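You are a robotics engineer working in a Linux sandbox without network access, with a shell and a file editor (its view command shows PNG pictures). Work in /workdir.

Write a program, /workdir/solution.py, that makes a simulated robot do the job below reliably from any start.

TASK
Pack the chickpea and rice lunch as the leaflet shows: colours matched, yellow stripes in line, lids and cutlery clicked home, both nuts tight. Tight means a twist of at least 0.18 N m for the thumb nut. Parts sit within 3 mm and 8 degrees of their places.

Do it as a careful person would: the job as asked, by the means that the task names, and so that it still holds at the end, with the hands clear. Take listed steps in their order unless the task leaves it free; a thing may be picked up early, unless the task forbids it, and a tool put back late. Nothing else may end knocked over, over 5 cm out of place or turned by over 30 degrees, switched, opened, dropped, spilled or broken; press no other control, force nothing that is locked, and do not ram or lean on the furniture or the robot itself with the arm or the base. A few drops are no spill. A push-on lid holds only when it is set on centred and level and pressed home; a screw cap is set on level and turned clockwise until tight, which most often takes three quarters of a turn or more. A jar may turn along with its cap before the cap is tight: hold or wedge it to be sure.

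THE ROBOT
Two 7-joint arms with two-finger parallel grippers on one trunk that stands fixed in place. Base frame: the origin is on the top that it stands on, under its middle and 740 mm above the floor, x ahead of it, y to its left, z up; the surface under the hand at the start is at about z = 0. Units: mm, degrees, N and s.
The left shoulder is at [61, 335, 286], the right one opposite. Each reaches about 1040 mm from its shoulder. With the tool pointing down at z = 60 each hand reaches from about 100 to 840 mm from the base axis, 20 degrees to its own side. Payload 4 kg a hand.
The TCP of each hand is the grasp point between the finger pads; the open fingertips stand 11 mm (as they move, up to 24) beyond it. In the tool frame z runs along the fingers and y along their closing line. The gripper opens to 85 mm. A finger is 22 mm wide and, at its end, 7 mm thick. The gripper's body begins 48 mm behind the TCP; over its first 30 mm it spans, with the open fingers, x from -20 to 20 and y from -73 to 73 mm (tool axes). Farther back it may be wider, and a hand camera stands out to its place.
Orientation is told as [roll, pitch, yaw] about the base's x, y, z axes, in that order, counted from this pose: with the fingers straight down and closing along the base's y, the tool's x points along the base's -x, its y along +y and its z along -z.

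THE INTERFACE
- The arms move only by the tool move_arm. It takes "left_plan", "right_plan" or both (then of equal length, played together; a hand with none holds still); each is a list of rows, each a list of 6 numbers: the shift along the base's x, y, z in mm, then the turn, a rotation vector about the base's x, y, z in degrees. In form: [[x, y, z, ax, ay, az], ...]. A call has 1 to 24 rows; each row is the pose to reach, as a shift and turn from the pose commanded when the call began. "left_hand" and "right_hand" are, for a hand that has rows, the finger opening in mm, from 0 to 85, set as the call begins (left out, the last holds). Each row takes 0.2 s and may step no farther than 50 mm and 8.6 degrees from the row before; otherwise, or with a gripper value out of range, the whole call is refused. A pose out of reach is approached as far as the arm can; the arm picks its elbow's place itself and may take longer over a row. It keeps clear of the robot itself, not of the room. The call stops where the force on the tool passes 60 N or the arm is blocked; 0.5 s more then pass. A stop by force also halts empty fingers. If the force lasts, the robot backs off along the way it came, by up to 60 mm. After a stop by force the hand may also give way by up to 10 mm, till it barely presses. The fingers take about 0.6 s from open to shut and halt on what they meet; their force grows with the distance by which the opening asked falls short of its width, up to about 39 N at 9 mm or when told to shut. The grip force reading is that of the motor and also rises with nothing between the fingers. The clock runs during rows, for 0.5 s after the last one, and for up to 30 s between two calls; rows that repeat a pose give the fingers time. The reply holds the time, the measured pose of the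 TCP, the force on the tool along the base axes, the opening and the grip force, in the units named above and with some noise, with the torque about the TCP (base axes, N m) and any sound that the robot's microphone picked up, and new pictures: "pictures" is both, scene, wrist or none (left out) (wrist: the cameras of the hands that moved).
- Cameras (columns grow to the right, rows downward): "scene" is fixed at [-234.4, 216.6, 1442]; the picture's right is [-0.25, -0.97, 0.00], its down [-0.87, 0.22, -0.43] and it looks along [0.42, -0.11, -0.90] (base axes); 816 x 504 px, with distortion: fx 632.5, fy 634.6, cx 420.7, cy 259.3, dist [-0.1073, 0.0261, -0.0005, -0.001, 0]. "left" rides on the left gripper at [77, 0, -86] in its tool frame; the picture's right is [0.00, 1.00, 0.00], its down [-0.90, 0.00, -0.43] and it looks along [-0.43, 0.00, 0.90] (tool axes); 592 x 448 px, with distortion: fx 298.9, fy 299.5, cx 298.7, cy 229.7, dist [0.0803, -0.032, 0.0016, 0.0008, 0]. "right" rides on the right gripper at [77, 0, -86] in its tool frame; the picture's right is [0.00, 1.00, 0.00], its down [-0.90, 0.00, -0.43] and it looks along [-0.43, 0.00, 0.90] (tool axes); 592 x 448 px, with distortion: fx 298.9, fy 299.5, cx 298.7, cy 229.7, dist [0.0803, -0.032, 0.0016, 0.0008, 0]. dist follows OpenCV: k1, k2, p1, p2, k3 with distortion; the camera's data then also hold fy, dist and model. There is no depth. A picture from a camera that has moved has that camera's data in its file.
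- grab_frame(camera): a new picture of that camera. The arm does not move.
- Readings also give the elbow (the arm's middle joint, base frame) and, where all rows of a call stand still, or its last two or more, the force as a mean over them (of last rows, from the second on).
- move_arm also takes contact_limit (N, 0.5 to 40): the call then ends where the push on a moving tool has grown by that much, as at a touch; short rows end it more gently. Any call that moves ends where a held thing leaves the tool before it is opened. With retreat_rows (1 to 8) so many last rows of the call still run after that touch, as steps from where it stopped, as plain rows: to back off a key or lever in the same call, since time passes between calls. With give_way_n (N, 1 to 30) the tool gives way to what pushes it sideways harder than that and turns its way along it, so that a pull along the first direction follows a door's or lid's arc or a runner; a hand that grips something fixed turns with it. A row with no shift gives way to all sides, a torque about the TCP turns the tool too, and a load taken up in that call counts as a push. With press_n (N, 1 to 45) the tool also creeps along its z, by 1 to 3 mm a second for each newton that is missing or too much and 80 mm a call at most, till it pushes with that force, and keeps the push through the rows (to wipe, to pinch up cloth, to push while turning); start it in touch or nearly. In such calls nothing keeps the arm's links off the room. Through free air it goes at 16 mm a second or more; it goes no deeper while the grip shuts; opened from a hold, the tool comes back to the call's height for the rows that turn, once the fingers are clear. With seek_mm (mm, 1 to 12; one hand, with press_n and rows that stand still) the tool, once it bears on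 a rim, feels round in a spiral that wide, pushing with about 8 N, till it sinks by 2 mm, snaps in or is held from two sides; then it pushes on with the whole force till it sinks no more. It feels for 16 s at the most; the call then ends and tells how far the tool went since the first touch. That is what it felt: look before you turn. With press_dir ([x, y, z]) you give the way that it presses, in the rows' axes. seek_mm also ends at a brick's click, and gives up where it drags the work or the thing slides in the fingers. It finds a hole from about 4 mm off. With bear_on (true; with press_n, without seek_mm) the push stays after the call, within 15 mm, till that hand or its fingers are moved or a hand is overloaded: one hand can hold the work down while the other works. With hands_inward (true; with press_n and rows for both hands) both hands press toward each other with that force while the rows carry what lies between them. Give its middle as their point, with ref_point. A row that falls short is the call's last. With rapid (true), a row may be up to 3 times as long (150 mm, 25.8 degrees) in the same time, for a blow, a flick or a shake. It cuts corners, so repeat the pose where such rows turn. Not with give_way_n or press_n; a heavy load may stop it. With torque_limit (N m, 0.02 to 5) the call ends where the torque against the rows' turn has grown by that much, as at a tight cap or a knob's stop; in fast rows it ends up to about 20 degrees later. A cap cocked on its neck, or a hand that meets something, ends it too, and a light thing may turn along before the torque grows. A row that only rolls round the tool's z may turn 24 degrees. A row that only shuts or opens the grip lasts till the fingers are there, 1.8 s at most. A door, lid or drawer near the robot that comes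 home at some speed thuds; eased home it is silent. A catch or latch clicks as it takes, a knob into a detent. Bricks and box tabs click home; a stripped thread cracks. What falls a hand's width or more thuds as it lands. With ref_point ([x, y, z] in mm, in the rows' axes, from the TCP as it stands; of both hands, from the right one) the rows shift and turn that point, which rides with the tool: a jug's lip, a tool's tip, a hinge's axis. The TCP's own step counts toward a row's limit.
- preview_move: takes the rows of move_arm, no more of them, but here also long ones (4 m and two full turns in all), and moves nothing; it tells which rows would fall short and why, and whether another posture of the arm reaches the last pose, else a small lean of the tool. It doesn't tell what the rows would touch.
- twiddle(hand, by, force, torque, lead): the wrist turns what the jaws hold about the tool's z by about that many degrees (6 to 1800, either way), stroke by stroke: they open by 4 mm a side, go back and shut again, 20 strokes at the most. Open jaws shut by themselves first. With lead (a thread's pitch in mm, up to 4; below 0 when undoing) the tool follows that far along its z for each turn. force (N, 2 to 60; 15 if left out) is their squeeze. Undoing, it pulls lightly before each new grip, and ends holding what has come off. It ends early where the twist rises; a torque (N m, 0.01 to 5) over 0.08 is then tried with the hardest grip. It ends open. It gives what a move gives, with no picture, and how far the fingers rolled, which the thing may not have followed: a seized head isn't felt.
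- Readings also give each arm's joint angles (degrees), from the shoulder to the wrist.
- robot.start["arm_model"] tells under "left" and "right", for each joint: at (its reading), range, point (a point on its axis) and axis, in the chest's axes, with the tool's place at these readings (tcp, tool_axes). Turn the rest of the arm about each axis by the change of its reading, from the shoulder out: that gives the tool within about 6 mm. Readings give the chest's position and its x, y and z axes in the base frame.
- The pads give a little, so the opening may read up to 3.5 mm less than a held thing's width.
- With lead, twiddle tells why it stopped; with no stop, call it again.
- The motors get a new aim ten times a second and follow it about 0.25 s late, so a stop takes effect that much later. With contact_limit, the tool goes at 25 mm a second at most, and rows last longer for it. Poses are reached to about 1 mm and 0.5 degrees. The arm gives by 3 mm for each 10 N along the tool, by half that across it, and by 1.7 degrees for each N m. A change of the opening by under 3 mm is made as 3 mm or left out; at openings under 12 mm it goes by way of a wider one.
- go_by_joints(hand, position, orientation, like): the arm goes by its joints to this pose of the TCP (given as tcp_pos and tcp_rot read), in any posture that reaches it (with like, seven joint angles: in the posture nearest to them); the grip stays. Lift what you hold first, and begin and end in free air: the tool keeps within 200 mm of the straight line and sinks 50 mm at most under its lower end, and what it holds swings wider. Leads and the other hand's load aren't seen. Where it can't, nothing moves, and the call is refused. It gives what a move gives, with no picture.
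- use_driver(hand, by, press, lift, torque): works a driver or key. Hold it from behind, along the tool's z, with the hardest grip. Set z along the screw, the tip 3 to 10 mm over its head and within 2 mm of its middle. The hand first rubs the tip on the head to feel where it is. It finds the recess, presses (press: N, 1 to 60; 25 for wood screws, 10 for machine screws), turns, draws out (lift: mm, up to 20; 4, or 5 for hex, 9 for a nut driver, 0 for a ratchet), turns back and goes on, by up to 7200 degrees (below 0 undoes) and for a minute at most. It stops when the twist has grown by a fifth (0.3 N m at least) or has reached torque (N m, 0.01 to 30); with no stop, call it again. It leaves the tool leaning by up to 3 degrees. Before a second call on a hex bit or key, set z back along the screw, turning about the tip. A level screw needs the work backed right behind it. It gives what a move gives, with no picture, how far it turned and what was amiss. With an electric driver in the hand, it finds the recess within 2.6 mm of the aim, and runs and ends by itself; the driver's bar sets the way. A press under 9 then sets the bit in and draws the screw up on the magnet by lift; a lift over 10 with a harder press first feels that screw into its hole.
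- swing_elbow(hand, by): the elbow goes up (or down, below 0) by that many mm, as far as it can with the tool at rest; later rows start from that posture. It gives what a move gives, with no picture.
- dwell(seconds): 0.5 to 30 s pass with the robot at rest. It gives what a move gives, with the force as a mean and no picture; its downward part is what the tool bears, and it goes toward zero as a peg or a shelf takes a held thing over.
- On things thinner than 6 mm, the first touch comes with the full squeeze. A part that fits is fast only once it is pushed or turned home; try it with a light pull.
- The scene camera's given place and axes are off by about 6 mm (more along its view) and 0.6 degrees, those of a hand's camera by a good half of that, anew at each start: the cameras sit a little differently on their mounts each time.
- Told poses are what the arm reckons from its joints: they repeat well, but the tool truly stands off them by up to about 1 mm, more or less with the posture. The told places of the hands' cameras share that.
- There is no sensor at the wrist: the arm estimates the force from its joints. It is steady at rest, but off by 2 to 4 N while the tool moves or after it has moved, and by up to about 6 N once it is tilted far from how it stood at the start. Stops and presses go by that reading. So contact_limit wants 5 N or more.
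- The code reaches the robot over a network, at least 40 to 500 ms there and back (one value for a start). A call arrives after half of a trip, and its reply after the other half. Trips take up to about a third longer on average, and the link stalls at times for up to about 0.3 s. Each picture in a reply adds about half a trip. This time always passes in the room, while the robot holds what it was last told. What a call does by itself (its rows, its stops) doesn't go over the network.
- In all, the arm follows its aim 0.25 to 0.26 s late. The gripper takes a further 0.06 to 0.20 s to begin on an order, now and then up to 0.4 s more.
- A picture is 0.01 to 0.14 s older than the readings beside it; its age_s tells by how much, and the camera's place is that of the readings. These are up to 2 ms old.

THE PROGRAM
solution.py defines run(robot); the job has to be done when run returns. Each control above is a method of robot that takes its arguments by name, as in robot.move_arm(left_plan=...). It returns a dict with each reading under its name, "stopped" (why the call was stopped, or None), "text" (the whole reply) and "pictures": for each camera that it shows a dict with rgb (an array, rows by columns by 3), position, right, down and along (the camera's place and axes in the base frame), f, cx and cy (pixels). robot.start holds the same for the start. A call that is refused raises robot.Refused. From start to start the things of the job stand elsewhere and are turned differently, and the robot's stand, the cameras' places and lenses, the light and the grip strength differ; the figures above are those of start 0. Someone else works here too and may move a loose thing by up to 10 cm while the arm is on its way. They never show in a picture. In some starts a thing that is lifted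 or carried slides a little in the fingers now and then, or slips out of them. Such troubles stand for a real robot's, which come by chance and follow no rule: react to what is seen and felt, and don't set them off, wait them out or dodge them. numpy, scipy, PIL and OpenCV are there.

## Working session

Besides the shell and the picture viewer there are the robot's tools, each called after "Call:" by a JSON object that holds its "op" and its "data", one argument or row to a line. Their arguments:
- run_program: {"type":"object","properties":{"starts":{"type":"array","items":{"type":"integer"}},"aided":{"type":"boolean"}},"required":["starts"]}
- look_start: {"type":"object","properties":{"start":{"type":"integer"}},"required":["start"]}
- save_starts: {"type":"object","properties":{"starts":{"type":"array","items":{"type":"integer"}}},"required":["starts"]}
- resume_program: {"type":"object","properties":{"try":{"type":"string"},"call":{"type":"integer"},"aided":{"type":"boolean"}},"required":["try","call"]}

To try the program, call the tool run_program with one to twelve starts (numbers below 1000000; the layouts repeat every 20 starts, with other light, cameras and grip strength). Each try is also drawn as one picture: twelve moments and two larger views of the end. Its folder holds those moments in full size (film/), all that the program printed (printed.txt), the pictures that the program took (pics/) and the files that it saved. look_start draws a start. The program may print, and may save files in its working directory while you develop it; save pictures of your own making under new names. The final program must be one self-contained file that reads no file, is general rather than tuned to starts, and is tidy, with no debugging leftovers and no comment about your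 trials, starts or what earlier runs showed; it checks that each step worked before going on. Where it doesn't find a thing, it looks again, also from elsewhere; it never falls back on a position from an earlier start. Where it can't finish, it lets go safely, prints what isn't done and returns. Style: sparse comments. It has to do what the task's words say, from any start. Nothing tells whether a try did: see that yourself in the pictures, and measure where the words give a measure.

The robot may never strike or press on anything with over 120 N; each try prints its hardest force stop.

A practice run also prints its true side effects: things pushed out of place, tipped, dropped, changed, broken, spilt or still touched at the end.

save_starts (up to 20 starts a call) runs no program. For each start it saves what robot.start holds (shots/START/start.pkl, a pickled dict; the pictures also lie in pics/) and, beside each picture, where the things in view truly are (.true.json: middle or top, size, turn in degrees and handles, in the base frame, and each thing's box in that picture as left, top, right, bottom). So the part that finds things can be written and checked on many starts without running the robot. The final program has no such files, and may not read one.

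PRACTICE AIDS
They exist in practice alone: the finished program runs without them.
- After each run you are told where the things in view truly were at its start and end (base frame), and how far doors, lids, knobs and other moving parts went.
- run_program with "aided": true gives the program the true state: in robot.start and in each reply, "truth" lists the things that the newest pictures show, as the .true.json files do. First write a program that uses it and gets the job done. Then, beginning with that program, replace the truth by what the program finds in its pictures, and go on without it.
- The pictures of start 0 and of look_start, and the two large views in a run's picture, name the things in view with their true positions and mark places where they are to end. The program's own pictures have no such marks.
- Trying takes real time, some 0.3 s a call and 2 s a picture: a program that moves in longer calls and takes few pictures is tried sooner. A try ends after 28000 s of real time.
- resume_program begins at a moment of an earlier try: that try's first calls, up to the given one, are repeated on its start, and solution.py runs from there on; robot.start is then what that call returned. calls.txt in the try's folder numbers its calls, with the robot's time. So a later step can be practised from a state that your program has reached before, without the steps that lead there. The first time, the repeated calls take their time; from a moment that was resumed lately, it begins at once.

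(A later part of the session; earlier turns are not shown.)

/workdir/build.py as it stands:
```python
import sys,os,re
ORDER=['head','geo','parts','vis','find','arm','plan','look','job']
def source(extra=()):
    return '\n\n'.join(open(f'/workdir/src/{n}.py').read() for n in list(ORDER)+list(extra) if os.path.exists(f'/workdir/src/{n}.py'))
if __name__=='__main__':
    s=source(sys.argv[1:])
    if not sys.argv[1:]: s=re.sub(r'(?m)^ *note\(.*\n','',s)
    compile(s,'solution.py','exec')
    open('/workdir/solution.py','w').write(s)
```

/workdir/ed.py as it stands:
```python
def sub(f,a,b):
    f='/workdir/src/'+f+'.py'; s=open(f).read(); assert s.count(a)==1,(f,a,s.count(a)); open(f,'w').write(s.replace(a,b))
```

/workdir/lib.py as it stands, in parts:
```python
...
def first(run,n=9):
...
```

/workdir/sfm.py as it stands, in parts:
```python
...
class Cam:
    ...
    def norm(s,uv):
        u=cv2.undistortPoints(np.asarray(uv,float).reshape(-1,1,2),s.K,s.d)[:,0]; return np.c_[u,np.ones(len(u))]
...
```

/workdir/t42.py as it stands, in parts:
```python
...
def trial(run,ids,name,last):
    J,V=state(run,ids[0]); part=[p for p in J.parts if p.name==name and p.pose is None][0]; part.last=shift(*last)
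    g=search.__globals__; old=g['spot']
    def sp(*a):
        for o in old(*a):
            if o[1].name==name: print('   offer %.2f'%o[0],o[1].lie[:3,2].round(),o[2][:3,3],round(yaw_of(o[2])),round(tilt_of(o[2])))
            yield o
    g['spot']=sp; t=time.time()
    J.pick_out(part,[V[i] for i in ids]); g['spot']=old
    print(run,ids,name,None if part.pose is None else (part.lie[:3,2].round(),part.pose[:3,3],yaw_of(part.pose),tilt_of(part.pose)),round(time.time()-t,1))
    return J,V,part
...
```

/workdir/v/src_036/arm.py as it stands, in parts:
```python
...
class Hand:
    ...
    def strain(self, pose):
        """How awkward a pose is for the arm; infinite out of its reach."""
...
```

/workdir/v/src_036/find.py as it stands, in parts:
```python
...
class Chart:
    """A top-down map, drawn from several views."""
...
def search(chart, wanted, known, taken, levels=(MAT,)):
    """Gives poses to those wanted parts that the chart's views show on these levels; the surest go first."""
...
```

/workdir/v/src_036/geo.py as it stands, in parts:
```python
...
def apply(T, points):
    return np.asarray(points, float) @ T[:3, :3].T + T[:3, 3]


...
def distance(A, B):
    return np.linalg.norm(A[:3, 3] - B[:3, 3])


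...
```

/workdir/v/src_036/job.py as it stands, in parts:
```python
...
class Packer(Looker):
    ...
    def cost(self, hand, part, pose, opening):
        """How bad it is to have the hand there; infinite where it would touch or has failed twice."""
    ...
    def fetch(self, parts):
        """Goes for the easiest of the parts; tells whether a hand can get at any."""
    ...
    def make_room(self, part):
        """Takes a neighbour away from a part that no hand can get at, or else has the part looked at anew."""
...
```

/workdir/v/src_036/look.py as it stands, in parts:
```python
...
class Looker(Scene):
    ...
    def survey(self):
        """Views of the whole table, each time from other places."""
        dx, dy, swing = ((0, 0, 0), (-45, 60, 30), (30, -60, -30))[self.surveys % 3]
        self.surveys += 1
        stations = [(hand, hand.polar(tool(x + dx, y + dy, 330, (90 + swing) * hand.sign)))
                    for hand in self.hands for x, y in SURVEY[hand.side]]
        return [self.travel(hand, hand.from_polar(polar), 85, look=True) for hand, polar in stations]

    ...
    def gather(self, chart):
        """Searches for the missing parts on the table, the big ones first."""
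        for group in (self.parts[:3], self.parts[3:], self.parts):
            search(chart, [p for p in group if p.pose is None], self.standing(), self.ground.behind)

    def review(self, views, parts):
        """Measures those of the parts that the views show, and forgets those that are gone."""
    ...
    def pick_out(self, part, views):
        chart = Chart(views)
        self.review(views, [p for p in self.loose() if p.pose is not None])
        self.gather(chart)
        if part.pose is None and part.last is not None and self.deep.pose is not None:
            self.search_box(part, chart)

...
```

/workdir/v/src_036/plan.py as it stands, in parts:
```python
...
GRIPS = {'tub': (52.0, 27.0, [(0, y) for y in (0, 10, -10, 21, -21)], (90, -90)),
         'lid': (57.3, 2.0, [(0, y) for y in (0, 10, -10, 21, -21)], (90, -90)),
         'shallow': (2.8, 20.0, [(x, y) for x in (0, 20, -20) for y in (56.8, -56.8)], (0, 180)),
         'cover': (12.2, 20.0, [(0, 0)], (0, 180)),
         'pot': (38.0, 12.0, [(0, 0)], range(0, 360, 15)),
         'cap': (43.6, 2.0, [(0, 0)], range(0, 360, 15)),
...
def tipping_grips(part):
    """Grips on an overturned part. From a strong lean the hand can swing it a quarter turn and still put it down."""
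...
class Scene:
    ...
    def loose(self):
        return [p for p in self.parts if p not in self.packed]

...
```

```bash
cd /workdir; for s in 1 8; do echo "######## $s"; grep -E '^#####|TIPPED|FLIP|located|TROUBLE|trouble|^=====|^blocked|^met|make room|gone|put down|relief|^grip' runs/036_start$s/log.txt | cut -c1-150 | head -90; done
```

```text
######## 1
##### PART white tub down
===== white tub 0.05 left [34.9 -0.0 37.0 y180.0 t35.0] 0.00 False
grip white tub 52.20 29.10 [0.9, 1.1, 2.1]
put down white tub [362.2 11.9 90.7 y60.1 t55.1]
TIPPED white tub side (1.00 0.00 0.00) [355.1 -0.2 6.0 y60.0 t0.0]
===== white tub 0.00 left [-8.9 0.0 89.0 y-0.0 t35.0] 0.00 False
grip white tub 52.20 28.80 [-0.9, 1.1, 1.3]
put down white tub [355.4 -84.8 38.6 y90.0 t55.0]
TIPPED white tub down (0.00 0.00 -1.00) [355.6 -125.5 6.0 y90.0 t0.0]
located white tub (0.00 0.00 -1.00) [356.3 -125.5 2.6 y89.8 t0.6]
##### PART orange pot down
===== orange pot 1.55 left [-1.9 -7.2 29.9 y75.0 t30.0] 0.00 False
grip orange pot 37.70 28.70 [0.3, -0.6, 0.7]
put down orange pot [311.4 10.5 33.9 y60.5 t60.2]
TIPPED orange pot side (1.00 0.00 0.00) [305.5 -0.3 6.0 y59.8 t0.0]
===== orange pot 0.10 left [-9.2 0.0 31.1 y-0.0 t35.0] 0.00 False
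grip orange pot 38.10 28.50 [-1.1, 1.0, 1.1]
put down orange pot [368.5 0.4 31.3 y-179.9 t55.0]
TIPPED orange pot down (0.00 0.00 -1.00) [380.0 -0.1 6.0 y-180.0 t0.0]
located orange pot (0.00 0.00 -1.00) [381.5 0.2 2.5 y1.6 t1.4]
##### PART red lid down
located red lid (0.00 0.00 1.00) [305.2 373.7 3.9 y88.0 t0.2]
##### JOB ['tub']
===== white tub 0.30 left [34.9 -0.0 37.0 y180.0 t35.0] 0.00 False
   relief 0.07 0 0.99
   relief 0.07 0 0.88
grip white tub 52.20 28.80 [0.1, 0.1, 1.4]
put down white tub [331.1 -136.6 90.6 y89.0 t54.9]
===== white tub 1.51 right [14.0 0.0 83.9 y-0.0 t55.0] 0.00 False
grip white tub 52.20 28.30 [-2.4, 1.5, 1.4]
put down white tub [347.7 -94.4 42.8 y-120.1 t35.1]
===== white tub 2.26 left [0.0 21.0 47.8 y-90.0 t0.0] 0.00 True
   relief 0.61 46 0.79
   relief 0.60 46 0.67
grip white tub 52.20 28.80 [-1.0, 1.5, -0.8]
##### DROP white tub [395.6 202.2 184.9 y-90.4 t25.0]
TROUBLE dropped on purpose
located white tub (0.00 -1.00 0.00) [307.0 215.9 5.5 y173.6 t19.4]
===== red tub 4.58 left [-0.0 -24.6 47.5 y90.0 t10.0] 0.00 True
grip red tub 52.20 28.40 [-0.5, 0.8, 1.7]
===== white tub 6.21 left [-23.0 0.0 46.8 y-0.0 t0.0] 0.00 False
grip white tub 53.60 29.10 [0.7, 0.0, 4.9]
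put down white tub [354.2 500.8 53.9 y179.9 t0.1]
TROUBLE the white tub slipped out of the fingers
located white tub (0.00 -1.00 0.00) [389.9 231.7 5.0 y91.0 t1.2]
make room white tub ['green cap', 'fork']
===== fork 9.62 right [-23.0 0.0 28.3 y-0.0 t0.0] 0.00 False
grip fork 14.10 28.80 [-0.3, -0.4, -1.0]
put down fork [305.2 75.1 32.5 y-89.6 t0.1]
make room white tub ['green cap']
===== green cap 10.22 right [-1.4 -1.4 26.6 y-135.0 t20.0] 0.00 False
grip green cap 43.70 28.90 [-0.8, 0.3, 0.1]
put down green cap [330.0 -124.9 33.1 y-44.9 t19.8]
make room white tub []
located white tub (0.00 -1.00 0.00) [388.2 231.9 4.4 y91.3 t0.4]
make room white tub []
located white tub (0.00 -1.00 0.00) [388.1 231.9 4.2 y91.3 t0.6]
make room white tub []
located white tub (0.00 -1.00 0.00) [390.2 231.6 5.3 y90.9 t1.2]
===== white tub 5.30 right [-27.3 0.0 46.3 y180.0 t12.0] 0.00 False
make room white tub []
located white tub (0.00 -1.00 0.00) [388.2 232.1 4.2 y91.3 t0.8]
make room white tub []
located white tub (0.00 -1.00 0.00) [388.1 231.8 4.5 y91.3 t0.4]
make room white tub []
located white tub (0.00 -1.00 0.00) [390.8 232.4 4.6 y90.8 t1.8]
===== white tub 5.29 right [-27.3 0.0 46.3 y180.0 t12.0] 0.00 False
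make room white tub []
located white tub (0.00 -1.00 0.00) [388.4 231.9 4.5 y91.3 t0.4]
make room white tub []
located white tub (0.00 -1.00 0.00) [388.4 232.2 4.7 y91.3 t0.8]
make room white tub []
located white tub (0.00 -1.00 0.00) [389.8 231.8 5.1 y90.9 t1.3]
make room white tub []
located white tub (0.00 -1.00 0.00) [388.5 232.1 4.5 y91.3 t0.5]
make room white tub []
located white tub (0.00 -1.00 0.00) [387.9 230.9 4.1 y91.3 t1.7]
make room white tub []
######## 8
##### PART red tub down
===== red tub 0.10 left [34.9 -0.0 37.0 y180.0 t35.0] 0.00 False
grip red tub 51.80 31.80 [-0.6, -1.5, 2.7]
put down red tub [336.9 487.5 90.4 y-59.4 t55.1]
TIPPED red tub side (1.00 0.00 0.00) [330.0 500.6 6.0 y-60.0 t0.0]
===== red tub 0.00 left [-8.9 0.0 89.0 y-0.0 t35.0] 0.00 False
grip red tub 51.80 31.30 [1.1, -1.2, 2.4]
put down red tub [354.8 410.4 38.7 y-90.0 t54.8]
TIPPED red tub down (0.00 0.00 -1.00) [354.9 449.8 6.0 y-89.8 t0.0]
located red tub (0.00 0.00 -1.00) [354.2 450.2 2.4 y90.0 t0.6]
##### PART nut side
===== nut 0.70 left [-14.2 3.8 25.9 y165.0 t55.0] 0.00 False
grip nut 25.30 31.70 [-0.5, -1.5, 2.6]
put down nut [494.5 -17.6 29.9 y-120.1 t55.1]
TIPPED nut side (1.00 0.00 -0.00) [504.6 0.1 6.0 y-120.1 t0.0]
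located nut (1.00 0.00 0.00) [501.9 -4.3 5.2 y60.8 t3.4]
##### PART yellow pot down
===== yellow pot 1.52 left [8.3 -2.2 29.2 y165.0 t35.0] 0.00 False
grip yellow pot 37.10 32.10 [0.2, 1.7, 2.9]
put down yellow pot [417.9 0.1 34.5 y-179.8 t55.2]
TIPPED yellow pot side (1.00 -0.00 -0.00) [429.6 -0.1 6.0 y179.9 t0.0]
===== yellow pot 2.42 left [-8.0 0.0 31.9 y-0.0 t30.0] 0.00 False
located yellow pot (1.00 0.00 0.00) [431.2 -1.3 4.6 y-180.0 t2.8]
##### JOB ['pot']
===== red tub 0.05 left [-40.0 0.0 31.9 y180.0 t55.0] 0.00 False
   relief 0.19 0 0.99
   relief 0.18 0 0.88
grip red tub 51.80 31.70 [1.3, 3.5, 4.0]
put down red tub [364.6 450.4 94.8 y179.9 t35.2]
===== white tub 2.06 left [0.0 -21.0 47.8 y90.0 t0.0] 0.00 True
grip white tub 51.80 31.70 [0.3, 0.9, 0.9]
===== red tub 5.00 left [-10.4 0.0 87.9 y-0.0 t40.0] 0.00 False
grip red tub 51.80 31.40 [2.3, 0.1, 3.1]
put down red tub [365.8 450.4 93.5 y179.9 t39.9]
===== red tub 5.00 left [-10.4 0.0 87.9 y-0.0 t40.0] 0.00 False
grip red tub 51.80 31.70 [0.3, 0.5, 2.1]
put down red tub [365.6 450.4 94.2 y180.0 t40.0]
===== red tub 5.00 left [-10.4 0.0 87.9 y-0.0 t40.0] 0.00 False
grip red tub 51.80 31.40 [-0.4, -0.5, 2.8]
put down red tub [365.6 450.3 94.2 y179.7 t39.7]
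===== red tub 5.00 left [-10.4 0.0 87.9 y-0.0 t40.0] 0.00 False
grip red tub 51.80 31.80 [-0.5, -1.3, 3.2]
put down red tub [365.7 450.3 94.3 y-180.0 t40.0]
===== red tub 5.00 left [-10.4 0.0 87.9 y-0.0 t40.0] 0.00 False
grip red tub 51.80 31.70 [0.2, -0.2, 2.5]
put down red tub [365.6 450.3 94.1 y-180.0 t39.9]
===== red tub 5.00 left [-10.4 0.0 87.9 y-0.0 t40.0] 0.00 False
grip red tub 51.80 31.90 [-0.3, 0.6, 4.4]
put down red tub [365.5 450.4 94.4 y180.0 t39.9]
===== red tub 5.00 left [-10.4 0.0 87.9 y-0.0 t40.0] 0.00 False
grip red tub 51.80 31.60 [-0.7, -3.6, 3.3]
put down red tub [365.9 450.4 93.9 y179.7 t39.9]
===== red tub 5.00 left [-10.4 0.0 87.9 y-0.0 t40.0] 0.00 False
grip red tub 51.80 31.70 [1.3, 0.2, 3.1]
put down red tub [366.0 450.4 93.7 y179.7 t40.0]
===== red tub 5.00 left [-10.4 0.0 87.9 y-0.0 t40.0] 0.00 False
grip red tub 51.80 31.60 [0.3, 0.0, 3.6]
put down red tub [365.5 450.4 94.1 y179.8 t40.1]
===== red tub 5.00 left [-10.4 0.0 87.9 y-0.0 t40.0] 0.00 False
grip red tub 51.80 31.10 [0.2, -1.4, 2.3]
put down red tub [365.5 450.3 94.2 y-179.9 t40.0]
===== red tub 5.00 left [-10.4 0.0 87.9 y-0.0 t40.0] 0.00 False
grip red tub 51.80 31.20 [1.1, 0.2, 2.2]
put down red tub [365.5 450.5 93.2 y179.9 t39.8]
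===== red tub 5.00 left [-10.4 0.0 87.9 y-0.0 t40.0] 0.00 False
grip red tub 51.80 32.00 [0.7, 0.0, 1.4]
put down red tub [365.5 450.3 94.1 y-179.8 t39.8]
===== red tub 5.00 left [-10.4 0.0 87.9 y-0.0 t40.0] 0.00 False
grip red tub 51.80 31.50 [1.7, 1.2, 3.3]
put down red tub [366.2 450.4 93.3 y180.0 t40.1]
===== red tub 5.00 left [-10.4 0.0 87.9 y-0.0 t40.0] 0.00 False
grip red tub 51.80 31.50 [0.4, -2.6, 4.7]
put down red tub [366.3 450.4 94.1 y179.6 t40.0]
===== red tub 5.00 left [-10.4 0.0 87.9 y-0.0 t40.0] 0.00 False
grip red tub 51.80 31.30 [0.7, -0.1, 2.1]
put down red tub [366.3 450.4 94.2 y-179.9 t40.1]
===== red tub 5.00 left [-10.4 0.0 87.9 y-0.0 t40.0] 0.00 False
grip red tub 51.80 32.60 [1.6, 1.2, 2.9]
put down red tub [366.1 450.4 93.7 y179.7 t40.0]
```

```bash
cd /workdir && for s in 2 3 5; do echo "######## $s"; grep -E '^#####|TIPPED|FLIP|located|TROUBLE|trouble|^=====|^blocked|^met|make room|gone|put down|relief|^grip' runs/036_start$s/log.txt | awk '/##### JOB/{j=1} j||/#####|located/' | grep -v '^grip' | cut -c1-140 | awk '{k=substr($0,1,28); c[k]++; if (c[k]<=4) print}' | head -75; done
```

```text
######## 2
##### PART red lid down
located red lid (0.00 0.00 1.00) [241.8 269.0 4.8 y74.0 t0.4]
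##### PART white tub long
located white tub (0.00 -1.00 0.00) [329.5 474.6 3.3 y120.2 t1.6]
##### PART yellow cap down
located yellow cap (0.00 0.00 1.00) [392.1 -23.1 6.4 y-0.3 t4.5]
##### JOB ['pot']
===== white tub 0.20 left [34.9 -0.0 43.0 y180.0 t35.0] 0.00 False
put down white tub [339.1 485.0 90.5 y-59.7 t55.3]
===== white tub 0.00 left [8.9 -0.0 89.0 y180.0 t35.0] 0.00 False
put down white tub [310.1 509.6 38.5 y120.2 t55.1]
===== white tub 2.57 left [0.0 21.0 47.8 y90.0 t0.0] 0.00 True
   relief 0.08 46 0.81
   relief 0.08 46 0.72
FLIP white tub (0.00 0.00 -1.00)
put down white tub [337.2 487.1 89.5 y-59.8 t55.1]
===== white tub 0.00 left [8.9 -0.0 89.0 y180.0 t35.0] 0.00 False
put down white tub [310.5 508.1 39.0 y119.0 t55.1]
TROUBLE the white tub slipped out of the fingers
located white tub (0.00 0.00 -1.00) [245.6 625.8 0.4 y105.4 t3.6]
===== white tub 0.12 left [34.9 -0.0 37.0 y180.0 t35.0] 0.00 False
   relief 0.07 0 0.99
   relief 0.06 0 0.89
put down white tub [336.7 61.2 92.6 y60.3 t55.3]
===== white tub 0.00 left [8.9 -0.0 89.0 y180.0 t35.0] 0.00 False
put down white tub [355.0 -134.7 38.1 y90.1 t55.0]
===== white tub 2.06 left [0.0 21.0 47.8 y90.0 t0.0] 0.00 True
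   relief 0.52 46 0.81
   relief 0.53 46 0.72
===== red tub 6.14 left [0.0 7.1 46.5 y90.0 t20.0] 0.00 True
===== red lid 3.58 right [0.0 -21.0 23.7 y-90.0 t0.0] 0.00 True
   relief 0.04 12 0.95
   relief 0.04 12 0.87
===== white lid 7.42 left [-0.0 -25.7 25.8 y90.0 t30.0] 0.00 True
===== shallow 0.00 left [0.0 56.8 44.3 y-0.0 t0.0] 0.00 True
===== blue pot 0.28 left [0.0 0.0 34.9 y-0.0 t0.0] 0.00 True
##### DROP blue pot [456.5 229.9 176.8 y135.7 t25.2]
TROUBLE dropped on purpose
located blue pot (0.00 0.00 -1.00) [441.9 161.6 69.2 y1.5 t1.7]
===== green pot 1.80 left [-2.8 -2.8 34.6 y45.0 t10.0] 0.00 True
===== yellow pot 1.86 left [-3.4 -2.0 34.6 y30.0 t10.0] 0.00 True
===== orange pot 2.28 left [1.0 3.8 34.6 y75.0 t10.0] 0.00 True
make room blue pot []
located blue pot (0.00 0.00 -1.00) [442.9 160.7 70.1 y-0.2 t0.9]
make room blue pot []
located blue pot (0.00 0.00 -1.00) [440.8 161.2 72.2 y0.9 t3.2]
make room blue pot []
located blue pot (0.00 0.00 -1.00) [442.1 158.0 70.2 y-0.5 t7.0]
make room blue pot []
######## 3
##### PART nut side
located nut (0.00 0.00 -1.00) [493.7 367.3 4.6 y-0.3 t0.4]
##### PART blue cap down
located blue cap (0.00 0.00 1.00) [317.4 -49.0 4.6 y0.4 t3.8]
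##### PART white lid down
located white lid (0.00 0.00 1.00) [305.2 285.1 5.4 y87.9 t4.2]
##### JOB ['tub']
===== white tub 2.29 left [0.0 -21.0 47.8 y90.0 t0.0] 0.00 True
##### DROP white tub [435.1 202.7 166.9 y89.8 t25.0]
TROUBLE dropped on purpose
located white tub (0.00 -1.00 0.00) [456.3 149.0 16.3 y81.2 t0.8]
===== red tub 11.20 right [0.0 -10.4 45.0 y-90.0 t30.0] 0.00 False
put down red tub [371.5 31.1 51.1 y149.6 t29.9]
===== red tub 2.94 right [0.0 -21.0 47.8 y90.0 t0.0] 0.00 True
blocked None [495.7 119.1 71.7 y179.8 t0.4] [499.3 120.8 88.8 y179.9 t1.0] 17.53 0.67 [51.9, 54.3, 13.6, 61.6, -11.7, 64.5, -39.0] [-1.8, -4
TROUBLE the right arm did not get through
blocked None [435.7 119.3 203.3 y179.8 t0.4] [432.2 117.5 186.6 y179.8 t0.1] 17.20 0.48 [57.7, 42.8, 15.4, 66.5, -11.0, 72.2, -43.1] [-0.1, 
TROUBLE the right arm did not get through
put down red tub [351.6 -149.4 53.7 y179.7 t0.4]
===== red tub 3.31 left [0.0 21.0 47.8 y-90.0 t0.0] 0.00 True
TROUBLE the red tub is not where it was
located red tub (0.00 0.00 1.00) [305.2 -148.4 2.3 y89.6 t0.5]
===== red tub 3.11 left [0.0 -21.0 47.8 y90.0 t0.0] 0.00 True
   relief 0.54 46 0.79
   relief 0.51 46 0.67
blocked None [495.4 118.4 72.1 y179.7 t0.3] [500.8 117.5 88.0 y180.0 t1.4] 16.82 1.08 [35.0, 38.2, 14.3, 97.0, -12.3, 45.0, -15.0] [1.6, 1.7
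TROUBLE the left arm did not get through
blocked None [435.4 118.7 203.8 y179.7 t0.3] [430.1 119.8 187.7 y179.8 t0.6] 16.94 0.95 [40.4, 23.6, 15.4, 100.7, -7.4, 57.3, -21.9] [-0.9, 
TROUBLE the left arm did not get through
    self.report(trouble)
    raise trouble
put down red tub [352.0 500.3 54.1 y179.7 t0.3]
######## 5
##### PART green pot side
located green pot (1.00 0.00 0.00) [505.3 -26.0 5.0 y-179.8 t1.0]
##### PART green cap down
located green cap (0.00 0.00 1.00) [328.9 -160.6 3.5 y-0.9 t9.4]
##### PART red lid down
located red lid (0.00 0.00 1.00) [305.5 371.8 3.7 y87.7 t0.4]
##### JOB ['tub']
===== white tub 2.06 left [0.0 -21.0 47.8 y90.0 t0.0] 0.00 True
##### DROP white tub [394.8 200.6 183.9 y89.7 t25.3]
TROUBLE dropped on purpose
located white tub (0.00 0.00 -1.00) [291.9 215.4 9.6 y12.9 t15.7]
===== red tub 2.96 left [0.0 -24.6 47.5 y-90.0 t10.0] 0.00 True
===== white tub 6.05 right [23.0 0.0 40.8 y180.0 t0.0] 0.00 False
   relief 0.04 0 0.97
   relief 0.05 0 0.88
put down white tub [267.3 28.7 46.9 y120.1 t0.0]
===== white tub 0.28 right [34.9 -0.0 37.0 y180.0 t35.0] 0.00 False
   relief 0.08 0 0.99
   relief 0.07 0 0.89
put down white tub [430.0 -39.1 90.0 y-90.1 t55.2]
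===== white tub 0.20 right [8.9 -0.0 89.0 y180.0 t35.0] 0.00 False
put down white tub [399.7 16.0 38.4 y-60.3 t54.9]
===== white tub 2.94 right [0.0 24.6 47.5 y90.0 t10.0] 0.00 True
   relief 0.56 46 0.81
   relief 0.53 46 0.81
===== white lid 3.42 right [0.0 -21.0 23.4 y-90.0 t0.0] 0.00 True
put down white lid [308.6 275.0 28.1 y179.9 t3.2]
===== white lid 2.60 right [0.0 21.0 21.7 y90.0 t0.0] 0.00 True
===== red lid 5.24 left [0.0 -21.0 23.7 y90.0 t0.0] 0.00 True
   relief 0.04 12 0.92
   relief 0.03 12 0.78
put down red lid [340.3 518.5 29.2 y-119.9 t2.5]
===== red lid 2.54 left [0.0 -21.0 21.7 y90.0 t0.0] 0.00 True
   relief 0.04 12 0.92
   relief 0.04 12 0.78
===== shallow 0.00 left [0.0 56.8 44.3 y-0.0 t0.0] 0.00 True
put down shallow [502.1 351.0 53.9 y150.0 t0.1]
===== shallow 0.00 left [0.0 56.8 44.3 y-0.0 t0.0] 0.00 True
===== green pot 0.20 left [9.2 -0.0 31.1 y180.0 t35.0] 0.00 False
put down green pot [538.7 350.3 32.5 y-179.8 t35.2]
===== green pot 0.28 left [0.0 0.0 34.9 y-0.0 t0.0] 0.00 True
   relief 0.49 30 0.87
   relief 0.53 30 0.74
===== yellow pot 0.48 right [0.0 0.0 34.9 y-0.0 t0.0] 0.00 True
===== orange pot 2.58 right [7.6 -2.0 33.6 y-15.0 t20.0] 0.00 True
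===== blue pot 6.12 left [11.1 3.0 33.9 y-165.0 t30.0] 0.00 True
put down blue pot [557.7 340.7 42.4 y104.8 t18.9]
===== blue pot 0.28 left [0.0 0.0 34.9 y-0.0 t0.0] 0.00 True
===== blue cap 0.86 left [0.0 0.0 25.9 y150.0 t0.0] 0.00 True
TROUBLE the blue cap slipped out of the fingers
located blue cap (0.00 0.00 1.00) [279.5 -88.3 3.7 y-0.5 t0.9]
===== blue cap 0.96 left [0.0 0.0 26.2 y90.0 t0.0] 0.00 True
   relief 0.04 12 0.93
   relief 0.05 12 0.82
===== orange cap 1.39 left [-1.5 -1.5 26.0 y45.0 t10.0] 0.00 True
TROUBLE the orange cap slipped out of the fingers
located orange cap (0.00 0.00 1.00) [358.0 -250.2 6.6 y0.4 t0.7]
===== orange cap 0.45 left [0.0 0.0 24.2 y30.0 t0.0] 0.00 True
   relief 0.38 12 0.94
   relief 0.44 12 0.84
FLIP orange cap (0.00 0.00 -1.00)
put down orange cap [564.8 341.6 39.5 y-119.8 t35.0]
===== yellow cap 1.82 left [0.5 -2.0 25.8 y105.0 t10.0] 0.00 True
===== green cap 2.82 left [0.0 0.0 26.2 y150.0 t0.0] 0.00 True
   relief 0.41 12 0.92
   relief 0.70 12 0.77
FLIP green cap (0.00 0.00 -1.00)
put down green cap [297.3 -90.1 35.7 y29.8 t55.1]
===== orange cap 5.00 left [-17.7 0.0 34.7 y-0.0 t35.0] 0.00 False
TROUBLE the orange cap is not where it was
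located orange cap (0.00 0.00 1.00) [540.2 300.8 5.1 y0.7 t6.2]
===== orange cap 1.49 left [0.0 0.0 26.2 y-165.0 t0.0] 0.00 True
   relief 0.41 12 0.94
   relief 0.54 12 0.85
FLIP orange cap (0.00 0.00 -1.00)
```

```bash
cd /workdir && for s in 0 7 9; do echo "######## $s"; grep -E '^#####|TIPPED|FLIP|located|TROUBLE|trouble|^=====|^blocked|^met|make room|gone|put down|relief|^grip' runs/036_start$s/log.txt | awk '/##### JOB/{j=1} j||/#####|located/' | grep -v '^grip' | grep -v ' True$' | cut -c1-140 | awk '{k=substr($0,1,24); c[k]++; if (c[k]<=5) print}' | head -75; done
```

```text
######## 0
##### PART green pot down
located green pot (1.00 0.00 0.00) [281.3 -275.7 4.3 y-120.2 t2.9]
##### PART red lid down
located red lid (0.00 0.00 1.00) [355.0 -200.8 5.4 y-0.2 t3.2]
##### PART red tub down
located red tub (0.00 0.00 -1.00) [555.3 224.0 2.0 y119.6 t0.2]
##### JOB ['pot']
===== red tub 0.75 left [38.9 0.0 33.4 y-0.0 t50.0] 0.00 False
   relief 0.16 0 0.99
   relief 0.20 0 0.93
put down red tub [555.1 261.4 93.4 y-89.9 t40.1]
TROUBLE the red tub slipped out of the fingers
located red tub (0.00 0.00 -1.00) [539.0 200.2 2.7 y82.9 t0.9]
===== red tub 2.46 left [33.4 -0.0 38.0 y180.0 t30.0] 0.00 False
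   relief 0.21 0 0.99
   relief 0.20 0 0.89
put down red tub [554.6 234.5 88.8 y-90.5 t60.0]
===== red tub 0.00 left [14.0 0.0 83.9 y-0.0 t55.0] 0.00 False
put down red tub [279.9 166.1 43.4 y89.9 t35.1]
   relief 0.54 46 0.81
   relief 0.51 46 0.72
   relief 0.42 12 0.86
FLIP red lid (0.00 0.00 -1.00)
put down red lid [296.3 115.4 92.8 y-30.2 t60.2]
===== red lid 5.00 right [-18.6 0.0 87.2 y180.0 t60.0] 0.00 False
   relief 0.06 12 0.34
put down red lid [296.0 115.7 93.2 y-30.1 t59.8]
===== red lid 5.00 right [-18.6 0.0 87.2 y180.0 t60.0] 0.00 False
   relief 0.07 12 0.34
put down red lid [295.9 115.8 93.9 y-30.0 t60.1]
===== red lid 5.00 right [-18.6 0.0 87.2 y180.0 t60.0] 0.00 False
   relief 0.07 12 0.34
put down red lid [296.0 115.6 93.9 y-30.0 t59.9]
===== red lid 5.00 right [-18.6 0.0 87.2 y180.0 t60.0] 0.00 False
   relief 0.06 12 0.34
put down red lid [296.0 115.8 93.4 y-29.9 t60.1]
===== red lid 5.00 right [-18.6 0.0 87.2 y180.0 t60.0] 0.00 False
   relief 0.07 12 0.34
put down red lid [296.1 115.7 93.4 y-29.8 t59.9]
   relief 0.06 12 0.34
put down red lid [296.2 115.6 92.7 y-30.1 t60.1]
   relief 0.07 12 0.34
put down red lid [296.1 115.8 93.4 y-29.9 t60.0]
   relief 0.07 12 0.33
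put down red lid [296.2 115.8 93.3 y-29.9 t60.0]
   relief 0.07 12 0.34
put down red lid [296.1 115.8 93.4 y-29.9 t60.0]
TROUBLE the red lid slipped out of the fingers
located red lid (0.00 0.00 1.00) [198.0 103.5 6.4 y118.8 t1.2]
   relief 0.49 12 0.87
FLIP red lid (0.00 0.00 -1.00)
put down red lid [555.1 231.5 95.1 y-90.0 t55.1]
===== red lid 0.20 left [18.5 0.0 88.6 y-0.0 t55.0] 0.00 False
   relief 0.36 0 0.34
put down red lid [280.0 63.0 30.6 y89.6 t35.1]
   relief 0.04 12 0.87
##### DROP yellow pot [512.5 48.6 176.0 y15.6 t25.0]
TROUBLE dropped on purpose
located yellow pot (0.00 0.00 1.00) [448.6 118.9 77.7 y-0.2 t0.8]
   relief 0.58 30 0.85
   relief 0.78 30 0.69
met [452.6 116.2 114.2 y133.3 t10.3] [452.6 116.9 129.8 y133.5 t10.3] [0.7, -0.5, 1.2] 
TROUBLE the fingers met something at the yellow pot
located yellow pot (0.00 0.00 1.00) [449.4 118.6 78.0 y0.9 t0.4]
   relief 0.58 30 0.85
   relief 0.72 30 0.71
met [449.8 118.5 114.3 y45.8 t0.4] [449.6 118.0 132.1 y45.6 t0.5] [0.9, 1.4, 0.7] 
TROUBLE the fingers met something at the yellow pot
located yellow pot (0.00 0.00 1.00) [449.4 118.3 78.7 y-0.8 t0.5]
   relief 0.55 30 0.86
   relief 0.60 30 0.76
met [452.4 116.2 113.4 y-48.7 t10.2] [452.2 116.0 129.5 y-48.8 t10.2] [0.6, -0.2, 1.9] 
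TROUBLE the fingers met something at the yellow pot
located yellow pot (0.00 0.00 1.00) [449.3 118.6 78.3 y-0.3 t0.6]
   relief 0.54 30 0.87
######## 7
##### PART yellow pot down
located yellow pot (1.00 0.00 0.00) [379.5 29.9 3.8 y29.6 t4.2]
##### PART nut side
located nut (1.00 0.00 0.00) [429.3 395.8 4.2 y51.7 t0.7]
##### PART white tub long
located white tub (0.00 -1.00 0.00) [380.6 499.2 3.7 y119.9 t1.0]
##### JOB ['nut']
===== white tub 0.04 left [34.9 -0.0 43.0 y180.0 t35.0] 0.00 False
put down white tub [388.2 509.5 90.3 y-60.1 t54.9]
===== white tub 0.00 left [8.9 -0.0 89.0 y180.0 t35.0] 0.00 False
put down white tub [360.0 535.3 37.6 y120.0 t55.1]
TROUBLE the white tub is not where it was
located white tub (0.00 0.00 1.00) [362.0 524.4 6.1 y30.4 t0.3]
   relief 0.58 46 0.80
   relief 0.56 46 0.68
===== yellow pot 5.06 right [-6.4 0.0 32.7 y180.0 t24.0] 0.00 False
   relief 0.17 30 0.35
FLIP yellow pot (1.00 0.00 0.00)
TROUBLE the yellow pot slipped out of the fingers
located yellow pot (1.00 0.00 0.00) [350.3 56.9 6.2 y-137.5 t4.6]
===== yellow pot 2.48 left [8.0 -0.0 31.8 y180.0 t30.0] 0.00 False
   relief 0.19 30 0.32
FLIP yellow pot (1.00 0.00 0.00)
put down yellow pot [529.9 350.4 40.9 y-120.1 t0.1]
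===== yellow pot 5.00 left [-9.2 0.0 31.1 y-0.0 t35.0] 0.00 False
   relief 0.23 0 0.36
FLIP yellow pot (1.00 0.00 0.00)
put down yellow pot [549.5 360.0 31.4 y120.0 t55.1]
   relief 0.46 30 0.87
   relief 0.62 30 0.76
===== nut 0.42 left [16.9 -0.0 28.5 y180.0 t35.0] 0.00 False
   relief 0.66 15.70 0.44
FLIP nut (1.00 0.00 0.00)
put down nut [421.5 390.1 28.5 y120.0 t55.0]
   relief 0.04 15.70 0.92
   relief 0.03 15.70 0.82
##### DROP nut [463.2 59.3 183.9 y27.4 t25.1]
TROUBLE dropped on purpose
located nut (0.00 0.00 1.00) [704.6 499.3 8.2 y-0.3 t6.5]
TROUBLE the nut is not where it was
located nut (1.00 0.00 0.00) [132.8 -554.2 8.7 y173.0 t4.4]
===== nut 5.01 right [-18.0 0.0 27.4 y-0.0 t40.0] 0.00 False
TROUBLE the nut is not where it was
located nut (1.00 0.00 0.00) None
TROUBLE the nut is nowhere to be seen
located nut (1.00 0.00 0.00) None
TROUBLE the nut is nowhere to be seen
located nut (1.00 0.00 0.00) [129.0 -555.5 8.9 y163.7 t1.1]
===== nut 5.95 right [-14.0 0.0 28.4 y180.0 t24.0] 0.00 False
TROUBLE the nut is not where it was
located nut (0.00 0.00 1.00) [308.6 -531.2 6.0 y1.0 t8.3]
===== nut 8.30 right [0.0 0.0 27.3 y60.0 t0.0] 0.00 False
TROUBLE the nut is not where it was
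located nut (0.00 0.00 1.00) None
TROUBLE the nut is nowhere to be seen
located nut (0.00 0.00 1.00) None
TROUBLE the nut is nowhere to be seen
located nut (0.00 0.00 1.00) None
TROUBLE the nut is nowhere to be seen
    self.report(trouble)
    raise trouble
######## 9
##### PART yellow pot side
located yellow pot (1.00 0.00 0.00) [383.9 -4.6 5.6 y29.9 t2.1]
##### PART nut down
located nut (0.00 0.00 -1.00) [379.9 375.6 5.2 y0.7 t0.7]
##### PART white tub long
located white tub (0.00 -1.00 0.00) [278.9 -0.8 4.7 y59.9 t2.1]
##### JOB ['pot']
===== white tub 0.02 left [34.9 -0.0 43.0 y180.0 t35.0] 0.00 False
put down white tub [294.7 7.4 90.2 y29.9 t55.1]
===== white tub 0.20 right [8.9 -0.0 89.0 y180.0 t35.0] 0.00 False
put down white tub [275.0 -134.1 38.7 y-60.3 t55.2]
   relief 0.48 46 0.80
   relief 0.51 46 0.67
put down red tub [299.8 11.9 62.9 y-150.7 t23.8]
put down shallow [527.3 376.3 57.1 y150.0 t0.2]
put down shallow [527.3 376.3 52.2 y150.0 t0.2]
##### DROP blue pot [483.3 214.1 176.1 y136.3 t25.1]
TROUBLE dropped on purpose
located blue pot (0.00 0.00 1.00) [504.0 226.2 71.7 y-1.0 t11.0]
TROUBLE the green pot slipped out of the fingers
located green pot (0.00 0.00 1.00) [374.3 -114.4 3.6 y-3.2 t4.5]
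   relief 0.45 30 0.86
   relief 0.38 30 0.75
   relief 0.60 30 0.85
   relief 0.64 30 0.76
===== yellow pot 5.00 left [-12.2 0.0 27.4 y180.0 t55.0] 0.00 False
   relief 0.15 30 0.35
FLIP yellow pot (1.00 0.00 0.00)
put down yellow pot [549.4 360.6 30.2 y120.0 t54.9]
   relief 0.43 30 0.86
   relief 0.51 30 0.76
TROUBLE the yellow pot slipped out of the fingers
located yellow pot (0.00 0.00 1.00) [555.9 349.2 -0.2 y-2.5 t0.8]
   relief 0.45 30 0.86
   relief 0.52 30 0.75
make room blue pot []
located blue pot (0.00 0.00 1.00) [503.2 229.5 71.9 y0.5 t4.5]
make room blue pot []
located blue pot (0.00 0.00 1.00) [502.7 227.3 76.2 y-2.0 t8.9]
make room blue pot []
located blue pot (0.00 0.00 1.00) [503.4 229.3 72.3 y-3.0 t4.4]
make room blue pot []
located blue pot (0.00 0.00 1.00) [503.3 229.9 72.5 y-1.9 t3.5]
make room blue pot []
```

```bash
cd /workdir && for d in runs/02[0-9]_* runs/03[0-4]_*; do [ -f $d/log.txt ] && awk -v d=${d#runs/} '/slipped out/{s=$0; getline; n=0; while ($0 !~ /^located|^=====|^cpu/ && n<400) { if ((getline)<=0) break; n++}; print d, substr(s,13,16), "|", substr($0,1,70)}' $d/log.txt; done | head -70; echo; grep -E '^#####|FLIP|located|TROUBLE|^=====|make room|put down' runs/036_start5/log.txt | tail -42 | cut -c1-120
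```

```text
021_start33 red lid slipped  | located red lid [326.7 464.5 4.8 y50.9 t4.3]
021_start33 fork slipped out | located fork [317.8 187.7 4.6 y-16.1 t2.0]
022_start29 blue pot slipped | located blue pot [364.9 -226.0 -3.8 y-1.1 t2.8]
022_start40 green pot slippe | located green pot [384.4 -231.2 3.5 y3.4 t2.6]
022_start51 fork slipped out | located fork [153.8 -34.9 4.4 y148.1 t0.4]
023_start52 shallow slipped  | located shallow [522.2 440.2 5.9 y9.0 t0.0]
023_start52 green cap slippe | located green cap [227.4 23.3 6.1 y-0.0 t0.7]
023_start52 orange cap slipp | located orange cap [477.7 -49.6 4.7 y-0.0 t6.6]
023_start52 cover slipped ou | located cover [529.1 391.0 6.0 y154.5 t0.0]
023_start52 nut slipped out  | located nut [405.9 -24.4 4.8 y0.2 t0.5]
026_start80 white tub slippe | located white tub [381.3 493.3 6.2 y146.3 t0.9]
026_start81 white tub slippe | located white tub None
026_start82 white tub slippe | located white tub [343.9 550.1 8.0 y58.1 t0.1]
026_start82 white tub slippe | located white tub [392.4 442.0 8.1 y166.6 t6.9]
026_start82 red lid slipped  | located red lid [243.5 266.8 6.0 y73.8 t0.4]
028_start86 blue cap slipped | located blue cap [143.4 213.5 4.6 y-1.2 t3.0]
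028_start94 green cap slippe | located green cap [201.6 -256.3 5.4 y0.2 t1.6]
028_start94 green cap slippe | located green cap [214.8 -239.1 5.0 y0.0 t2.9]
030_start104 white lid slippe | located white lid [339.2 261.7 6.4 y73.6 t2.0]
030_start104 blue pot slipped | located blue pot [334.7 -103.9 -0.8 y1.0 t0.5]
030_start107 green pot slippe | located green pot [344.3 -106.1 6.0 y-2.2 t0.9]
030_start107 blue cap slipped | located blue cap [330.3 -9.5 3.4 y0.2 t4.7]
030_start108 shallow slipped  | located shallow [517.5 525.7 5.9 y-99.3 t0.0]
030_start108 shallow slipped  | located shallow [518.4 525.4 5.9 y-99.1 t0.0]
030_start108 blue pot slipped | located blue pot [475.4 16.9 -2.5 y-1.4 t0.5]
031_start109 white tub slippe | located white tub [375.2 664.7 -0.4 y118.0 t0.7]
031_start109 cover slipped ou | located cover [477.7 -139.8 6.0 y-90.4 t0.0]
031_start110 green pot slippe | located green pot None
033_start0 nut slipped out  | located nut [483.1 -149.3 6.0 y0.1 t1.0]
033_start0 nut slipped out  | located nut [483.0 -149.7 6.1 y-0.1 t1.2]
033_start5 white tub slippe | located white tub [519.7 313.2 6.3 y64.5 t6.9]
033_start5 orange cap slipp | located orange cap [499.8 114.2 73.6 y1.0 t12.0]
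033_start5 orange cap slipp | located orange cap [279.8 272.6 14.4 y0.7 t4.8]
033_start7 blue cap slipped | located blue cap [302.0 19.4 2.8 y-0.7 t5.0]
034_start119 white lid slippe | located white lid [307.1 196.0 5.5 y168.8 t6.9]
034_start119 orange pot slipp | located orange pot [287.4 -111.5 8.2 y-2.8 t12.3]
034_start125 yellow pot slipp | located yellow pot [262.3 158.0 3.4 y0.3 t0.6]
034_start125 nut slipped out  | located nut [471.2 52.7 120.8 y-0.0 t2.1]
034_start126 red tub slipped  | located red tub [301.3 522.0 3.0 y86.0 t0.3]

TROUBLE the green cap is not where it was
located green cap (0.00 0.00 1.00) [257.3 -117.3 0.9 y0.8 t4.4]
===== green cap 2.13 left [0.0 0.0 26.2 y150.0 t0.0] 0.00 True
FLIP green cap (0.00 0.00 -1.00)
put down green cap [424.3 349.8 39.6 y-179.7 t35.0]
===== green cap 5.00 left [-11.4 0.0 38.3 y-0.0 t12.0] 0.00 False
TROUBLE the green cap is not where it was
located green cap (0.00 0.00 1.00) [379.0 352.2 2.0 y0.5 t3.5]
===== green cap 2.33 left [0.0 0.0 26.2 y-75.0 t0.0] 0.00 True
FLIP green cap (0.00 0.00 -1.00)
put down green cap [555.3 370.9 35.2 y90.0 t55.1]
TROUBLE the green cap slipped out of the fingers
located green cap (0.00 0.00 1.00) [554.9 336.3 0.5 y0.6 t7.4]
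===== green cap 2.52 left [0.0 0.0 26.2 y150.0 t0.0] 0.00 True
FLIP green cap (0.00 0.00 -1.00)
put down green cap [370.0 517.7 36.0 y121.5 t55.1]
===== green cap 0.00 left [17.7 -0.0 34.7 y180.0 t35.0] 0.00 False
TROUBLE the green cap is not where it was
located green cap (0.00 0.00 1.00) [393.2 473.8 0.2 y-0.6 t0.7]
===== green cap 2.11 left [0.0 0.0 26.2 y135.0 t0.0] 0.00 True
FLIP green cap (0.00 0.00 -1.00)
put down green cap [545.0 517.9 34.8 y120.1 t55.3]
===== green cap 0.00 left [17.7 -0.0 34.5 y180.0 t35.0] 0.00 False
TROUBLE the green cap is not where it was
located green cap (0.00 0.00 1.00) [570.4 474.0 3.7 y0.3 t2.4]
===== green cap 1.24 left [0.0 0.0 26.2 y-150.0 t0.0] 0.00 True
FLIP green cap (0.00 0.00 -1.00)
put down green cap [484.5 -24.9 35.5 y-179.9 t55.0]
===== green cap 5.17 left [-20.7 0.0 28.2 y180.0 t60.0] 0.00 False
put down green cap [483.6 -25.0 34.2 y-179.9 t59.9]
===== green cap 5.17 left [-20.7 0.0 28.2 y180.0 t60.0] 0.00 False
put down green cap [484.5 -24.9 35.1 y-179.6 t54.9]
===== green cap 5.19 left [-20.7 0.0 28.2 y180.0 t60.0] 0.00 False
put down green cap [484.3 -25.0 34.4 y-179.6 t60.1]
===== green cap 5.17 left [-20.7 0.0 28.2 y180.0 t60.0] 0.00 False
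put down green cap [484.2 -25.0 34.0 y-179.8 t60.0]
===== green cap 5.17 left [-20.7 0.0 28.2 y180.0 t60.0] 0.00 False
put down green cap [484.0 -24.9 33.8 y-179.7 t59.8]
===== green cap 5.17 left [-20.7 0.0 28.2 y180.0 t60.0] 0.00 False
put down green cap [484.4 -24.8 34.3 y-179.8 t59.8]
===== green cap 5.17 left [-20.7 0.0 28.2 y180.0 t60.0] 0.00 False
put down green cap [483.5 -24.9 32.9 y-179.8 t59.9]
```

```bash
cd /workdir && python3 - <<'E'
from ed import sub
sub('look',"""            self.pick_out(part, views)
        if part.pose is None:
            self.pick_out(part, views + self.survey())
""","""            self.pick_out(part, views, 220)
        if part.pose is None:
            self.pick_out(part, views + self.survey(), np.inf)
""")
sub('look',"""    def pick_out(self, part, views):
        chart = Chart(views)
        self.review(views, [p for p in self.loose() if p.pose is not None])
        self.gather(chart)
        if part.pose is None and part.last is not None and self.deep.pose is not None:
            self.search_box(part, chart)

    def search_box(self, part, chart):
        \"\"\"Looks in and on the box for a part that was lost near it.\"\"\"
""","""    def pick_out(self, part, views, reach):
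        \"\"\"Searches the views for the part: on the table, then in and on the box if it was lost within reach of that.\"\"\"
        chart = Chart(views)
        self.review(views, [p for p in self.loose() if p.pose is not None])
        self.gather(chart)
        if part.pose is None and part.last is not None and self.deep.pose is not None:
            if np.linalg.norm((part.last - self.deep.pose)[:2, 3]) < reach:
                self.search_box(part, chart)

    def search_box(self, part, chart):
""")
sub('look',"""twin.pose, 40)
        if distance(part.last, self.deep.pose) < 320:
            search(chart, [part], self.packed, taken, levels)
""","""twin.pose, 10)
        search(chart, [part], self.packed, taken, levels)
""")
sub('job',"""        for cost, place in sorted(offers, key=lambda offer: offer[0]):
            if cost + self.cost(hand, part, place @ inv(hand.hold), GRIPS[part.kind][0] + 12) < np.inf:
                return place
        return part.last
""","""        places = (place for cost, place in sorted(offers, key=lambda offer: offer[0])
                  if cost + self.cost(hand, part, place @ inv(hand.hold), GRIPS[part.kind][0] + 12) < np.inf)
        best = next(places, part.last)
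        return next((place for place in chain([best], places) if not part.tipped or self.can_right(part, place)), best)

    def can_right(self, part, place):
        \"\"\"Whether a hand could easily turn the overturned part towards upright from this place.\"\"\"
        poses = [place @ grip for cost, grip in tipping_grips(part) if cost < 0.5]
        return any(hand.strain(pose) < 2 and self.cost(hand, part, pose, GRIPS[part.kind][0] + 12) < 1
                   for hand, pose in product(self.hands, poses))
""")
sub('head',"from itertools import product","from itertools import chain, product")
sub('job',"""        \"\"\"Packs one of these parts.\"\"\"
        for _ in range(32):
""","""        \"\"\"Packs one of these parts. One that has come to lie in or on the box goes first.\"\"\"
        for _ in range(40):
""")
sub('job',"""                elif not self.fetch(parts):
                    self.make_room(parts[0])
""","""                elif not self.fetch(due := [p for p in parts if self.over_box(p)] or parts):
                    self.make_room(due[0])
""")
sub('plan',"""    def standing(self, but=None):
""","""    def over_box(self, part):
        return (np.abs(apply(inv(self.deep.pose), part.pose[:3, 3])[:2]) < (93, 58)).all()

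    def standing(self, but=None):
""")
E
sed -i 's/J.pick_out(part,\[V\[i\] for i in ids\])/J.pick_out(part,[V[i] for i in ids],400)/' t42.py
python3 build.py x_log x_tip
grep -n -B3 -A3 'located' runs/036_start7/log.txt | sed -n '/DROP nut/,$p' | head -5; grep -n -A8 'DROP nut' runs/036_start7/log.txt | cut -c1-150
```

```text
504:##### DROP nut [463.2 59.3 183.9 y27.4 t25.1]
505-TROUBLE dropped on purpose
506-  view 192 call 720 left [463.1 59.7 270.4 y75.7 t0.4] (-0.07 0.18 0.20) [34, 26, 0, 80, 0, 74, 70]
507-  view 193 call 723 left [463.0 59.3 270.0 y-144.5 t0.3] (-0.12 -0.02 0.00) [54, 27, 32, 81, -14, 76, -57]
508-located nut (0.00 0.00 1.00) [704.6 499.3 8.2 y-0.3 t6.5]
509-===== nut 0.52 left [0.0 0.0 27.0 y90.0 t0.0] 0.00 True
510-  view 194 call 726 left [703.6 546.9 139.4 y89.9 t6.5] (-0.41 -0.09 -0.26) [-22, 63, 0, 33, -6, 86, 112]
511-TROUBLE the nut is not where it was
512-  view 195 call 728 left [330.1 579.9 330.1 y90.1 t0.1] (0.05 -0.05 0.05) [-41, 8, 2, 93, 0, 79, 133]
```

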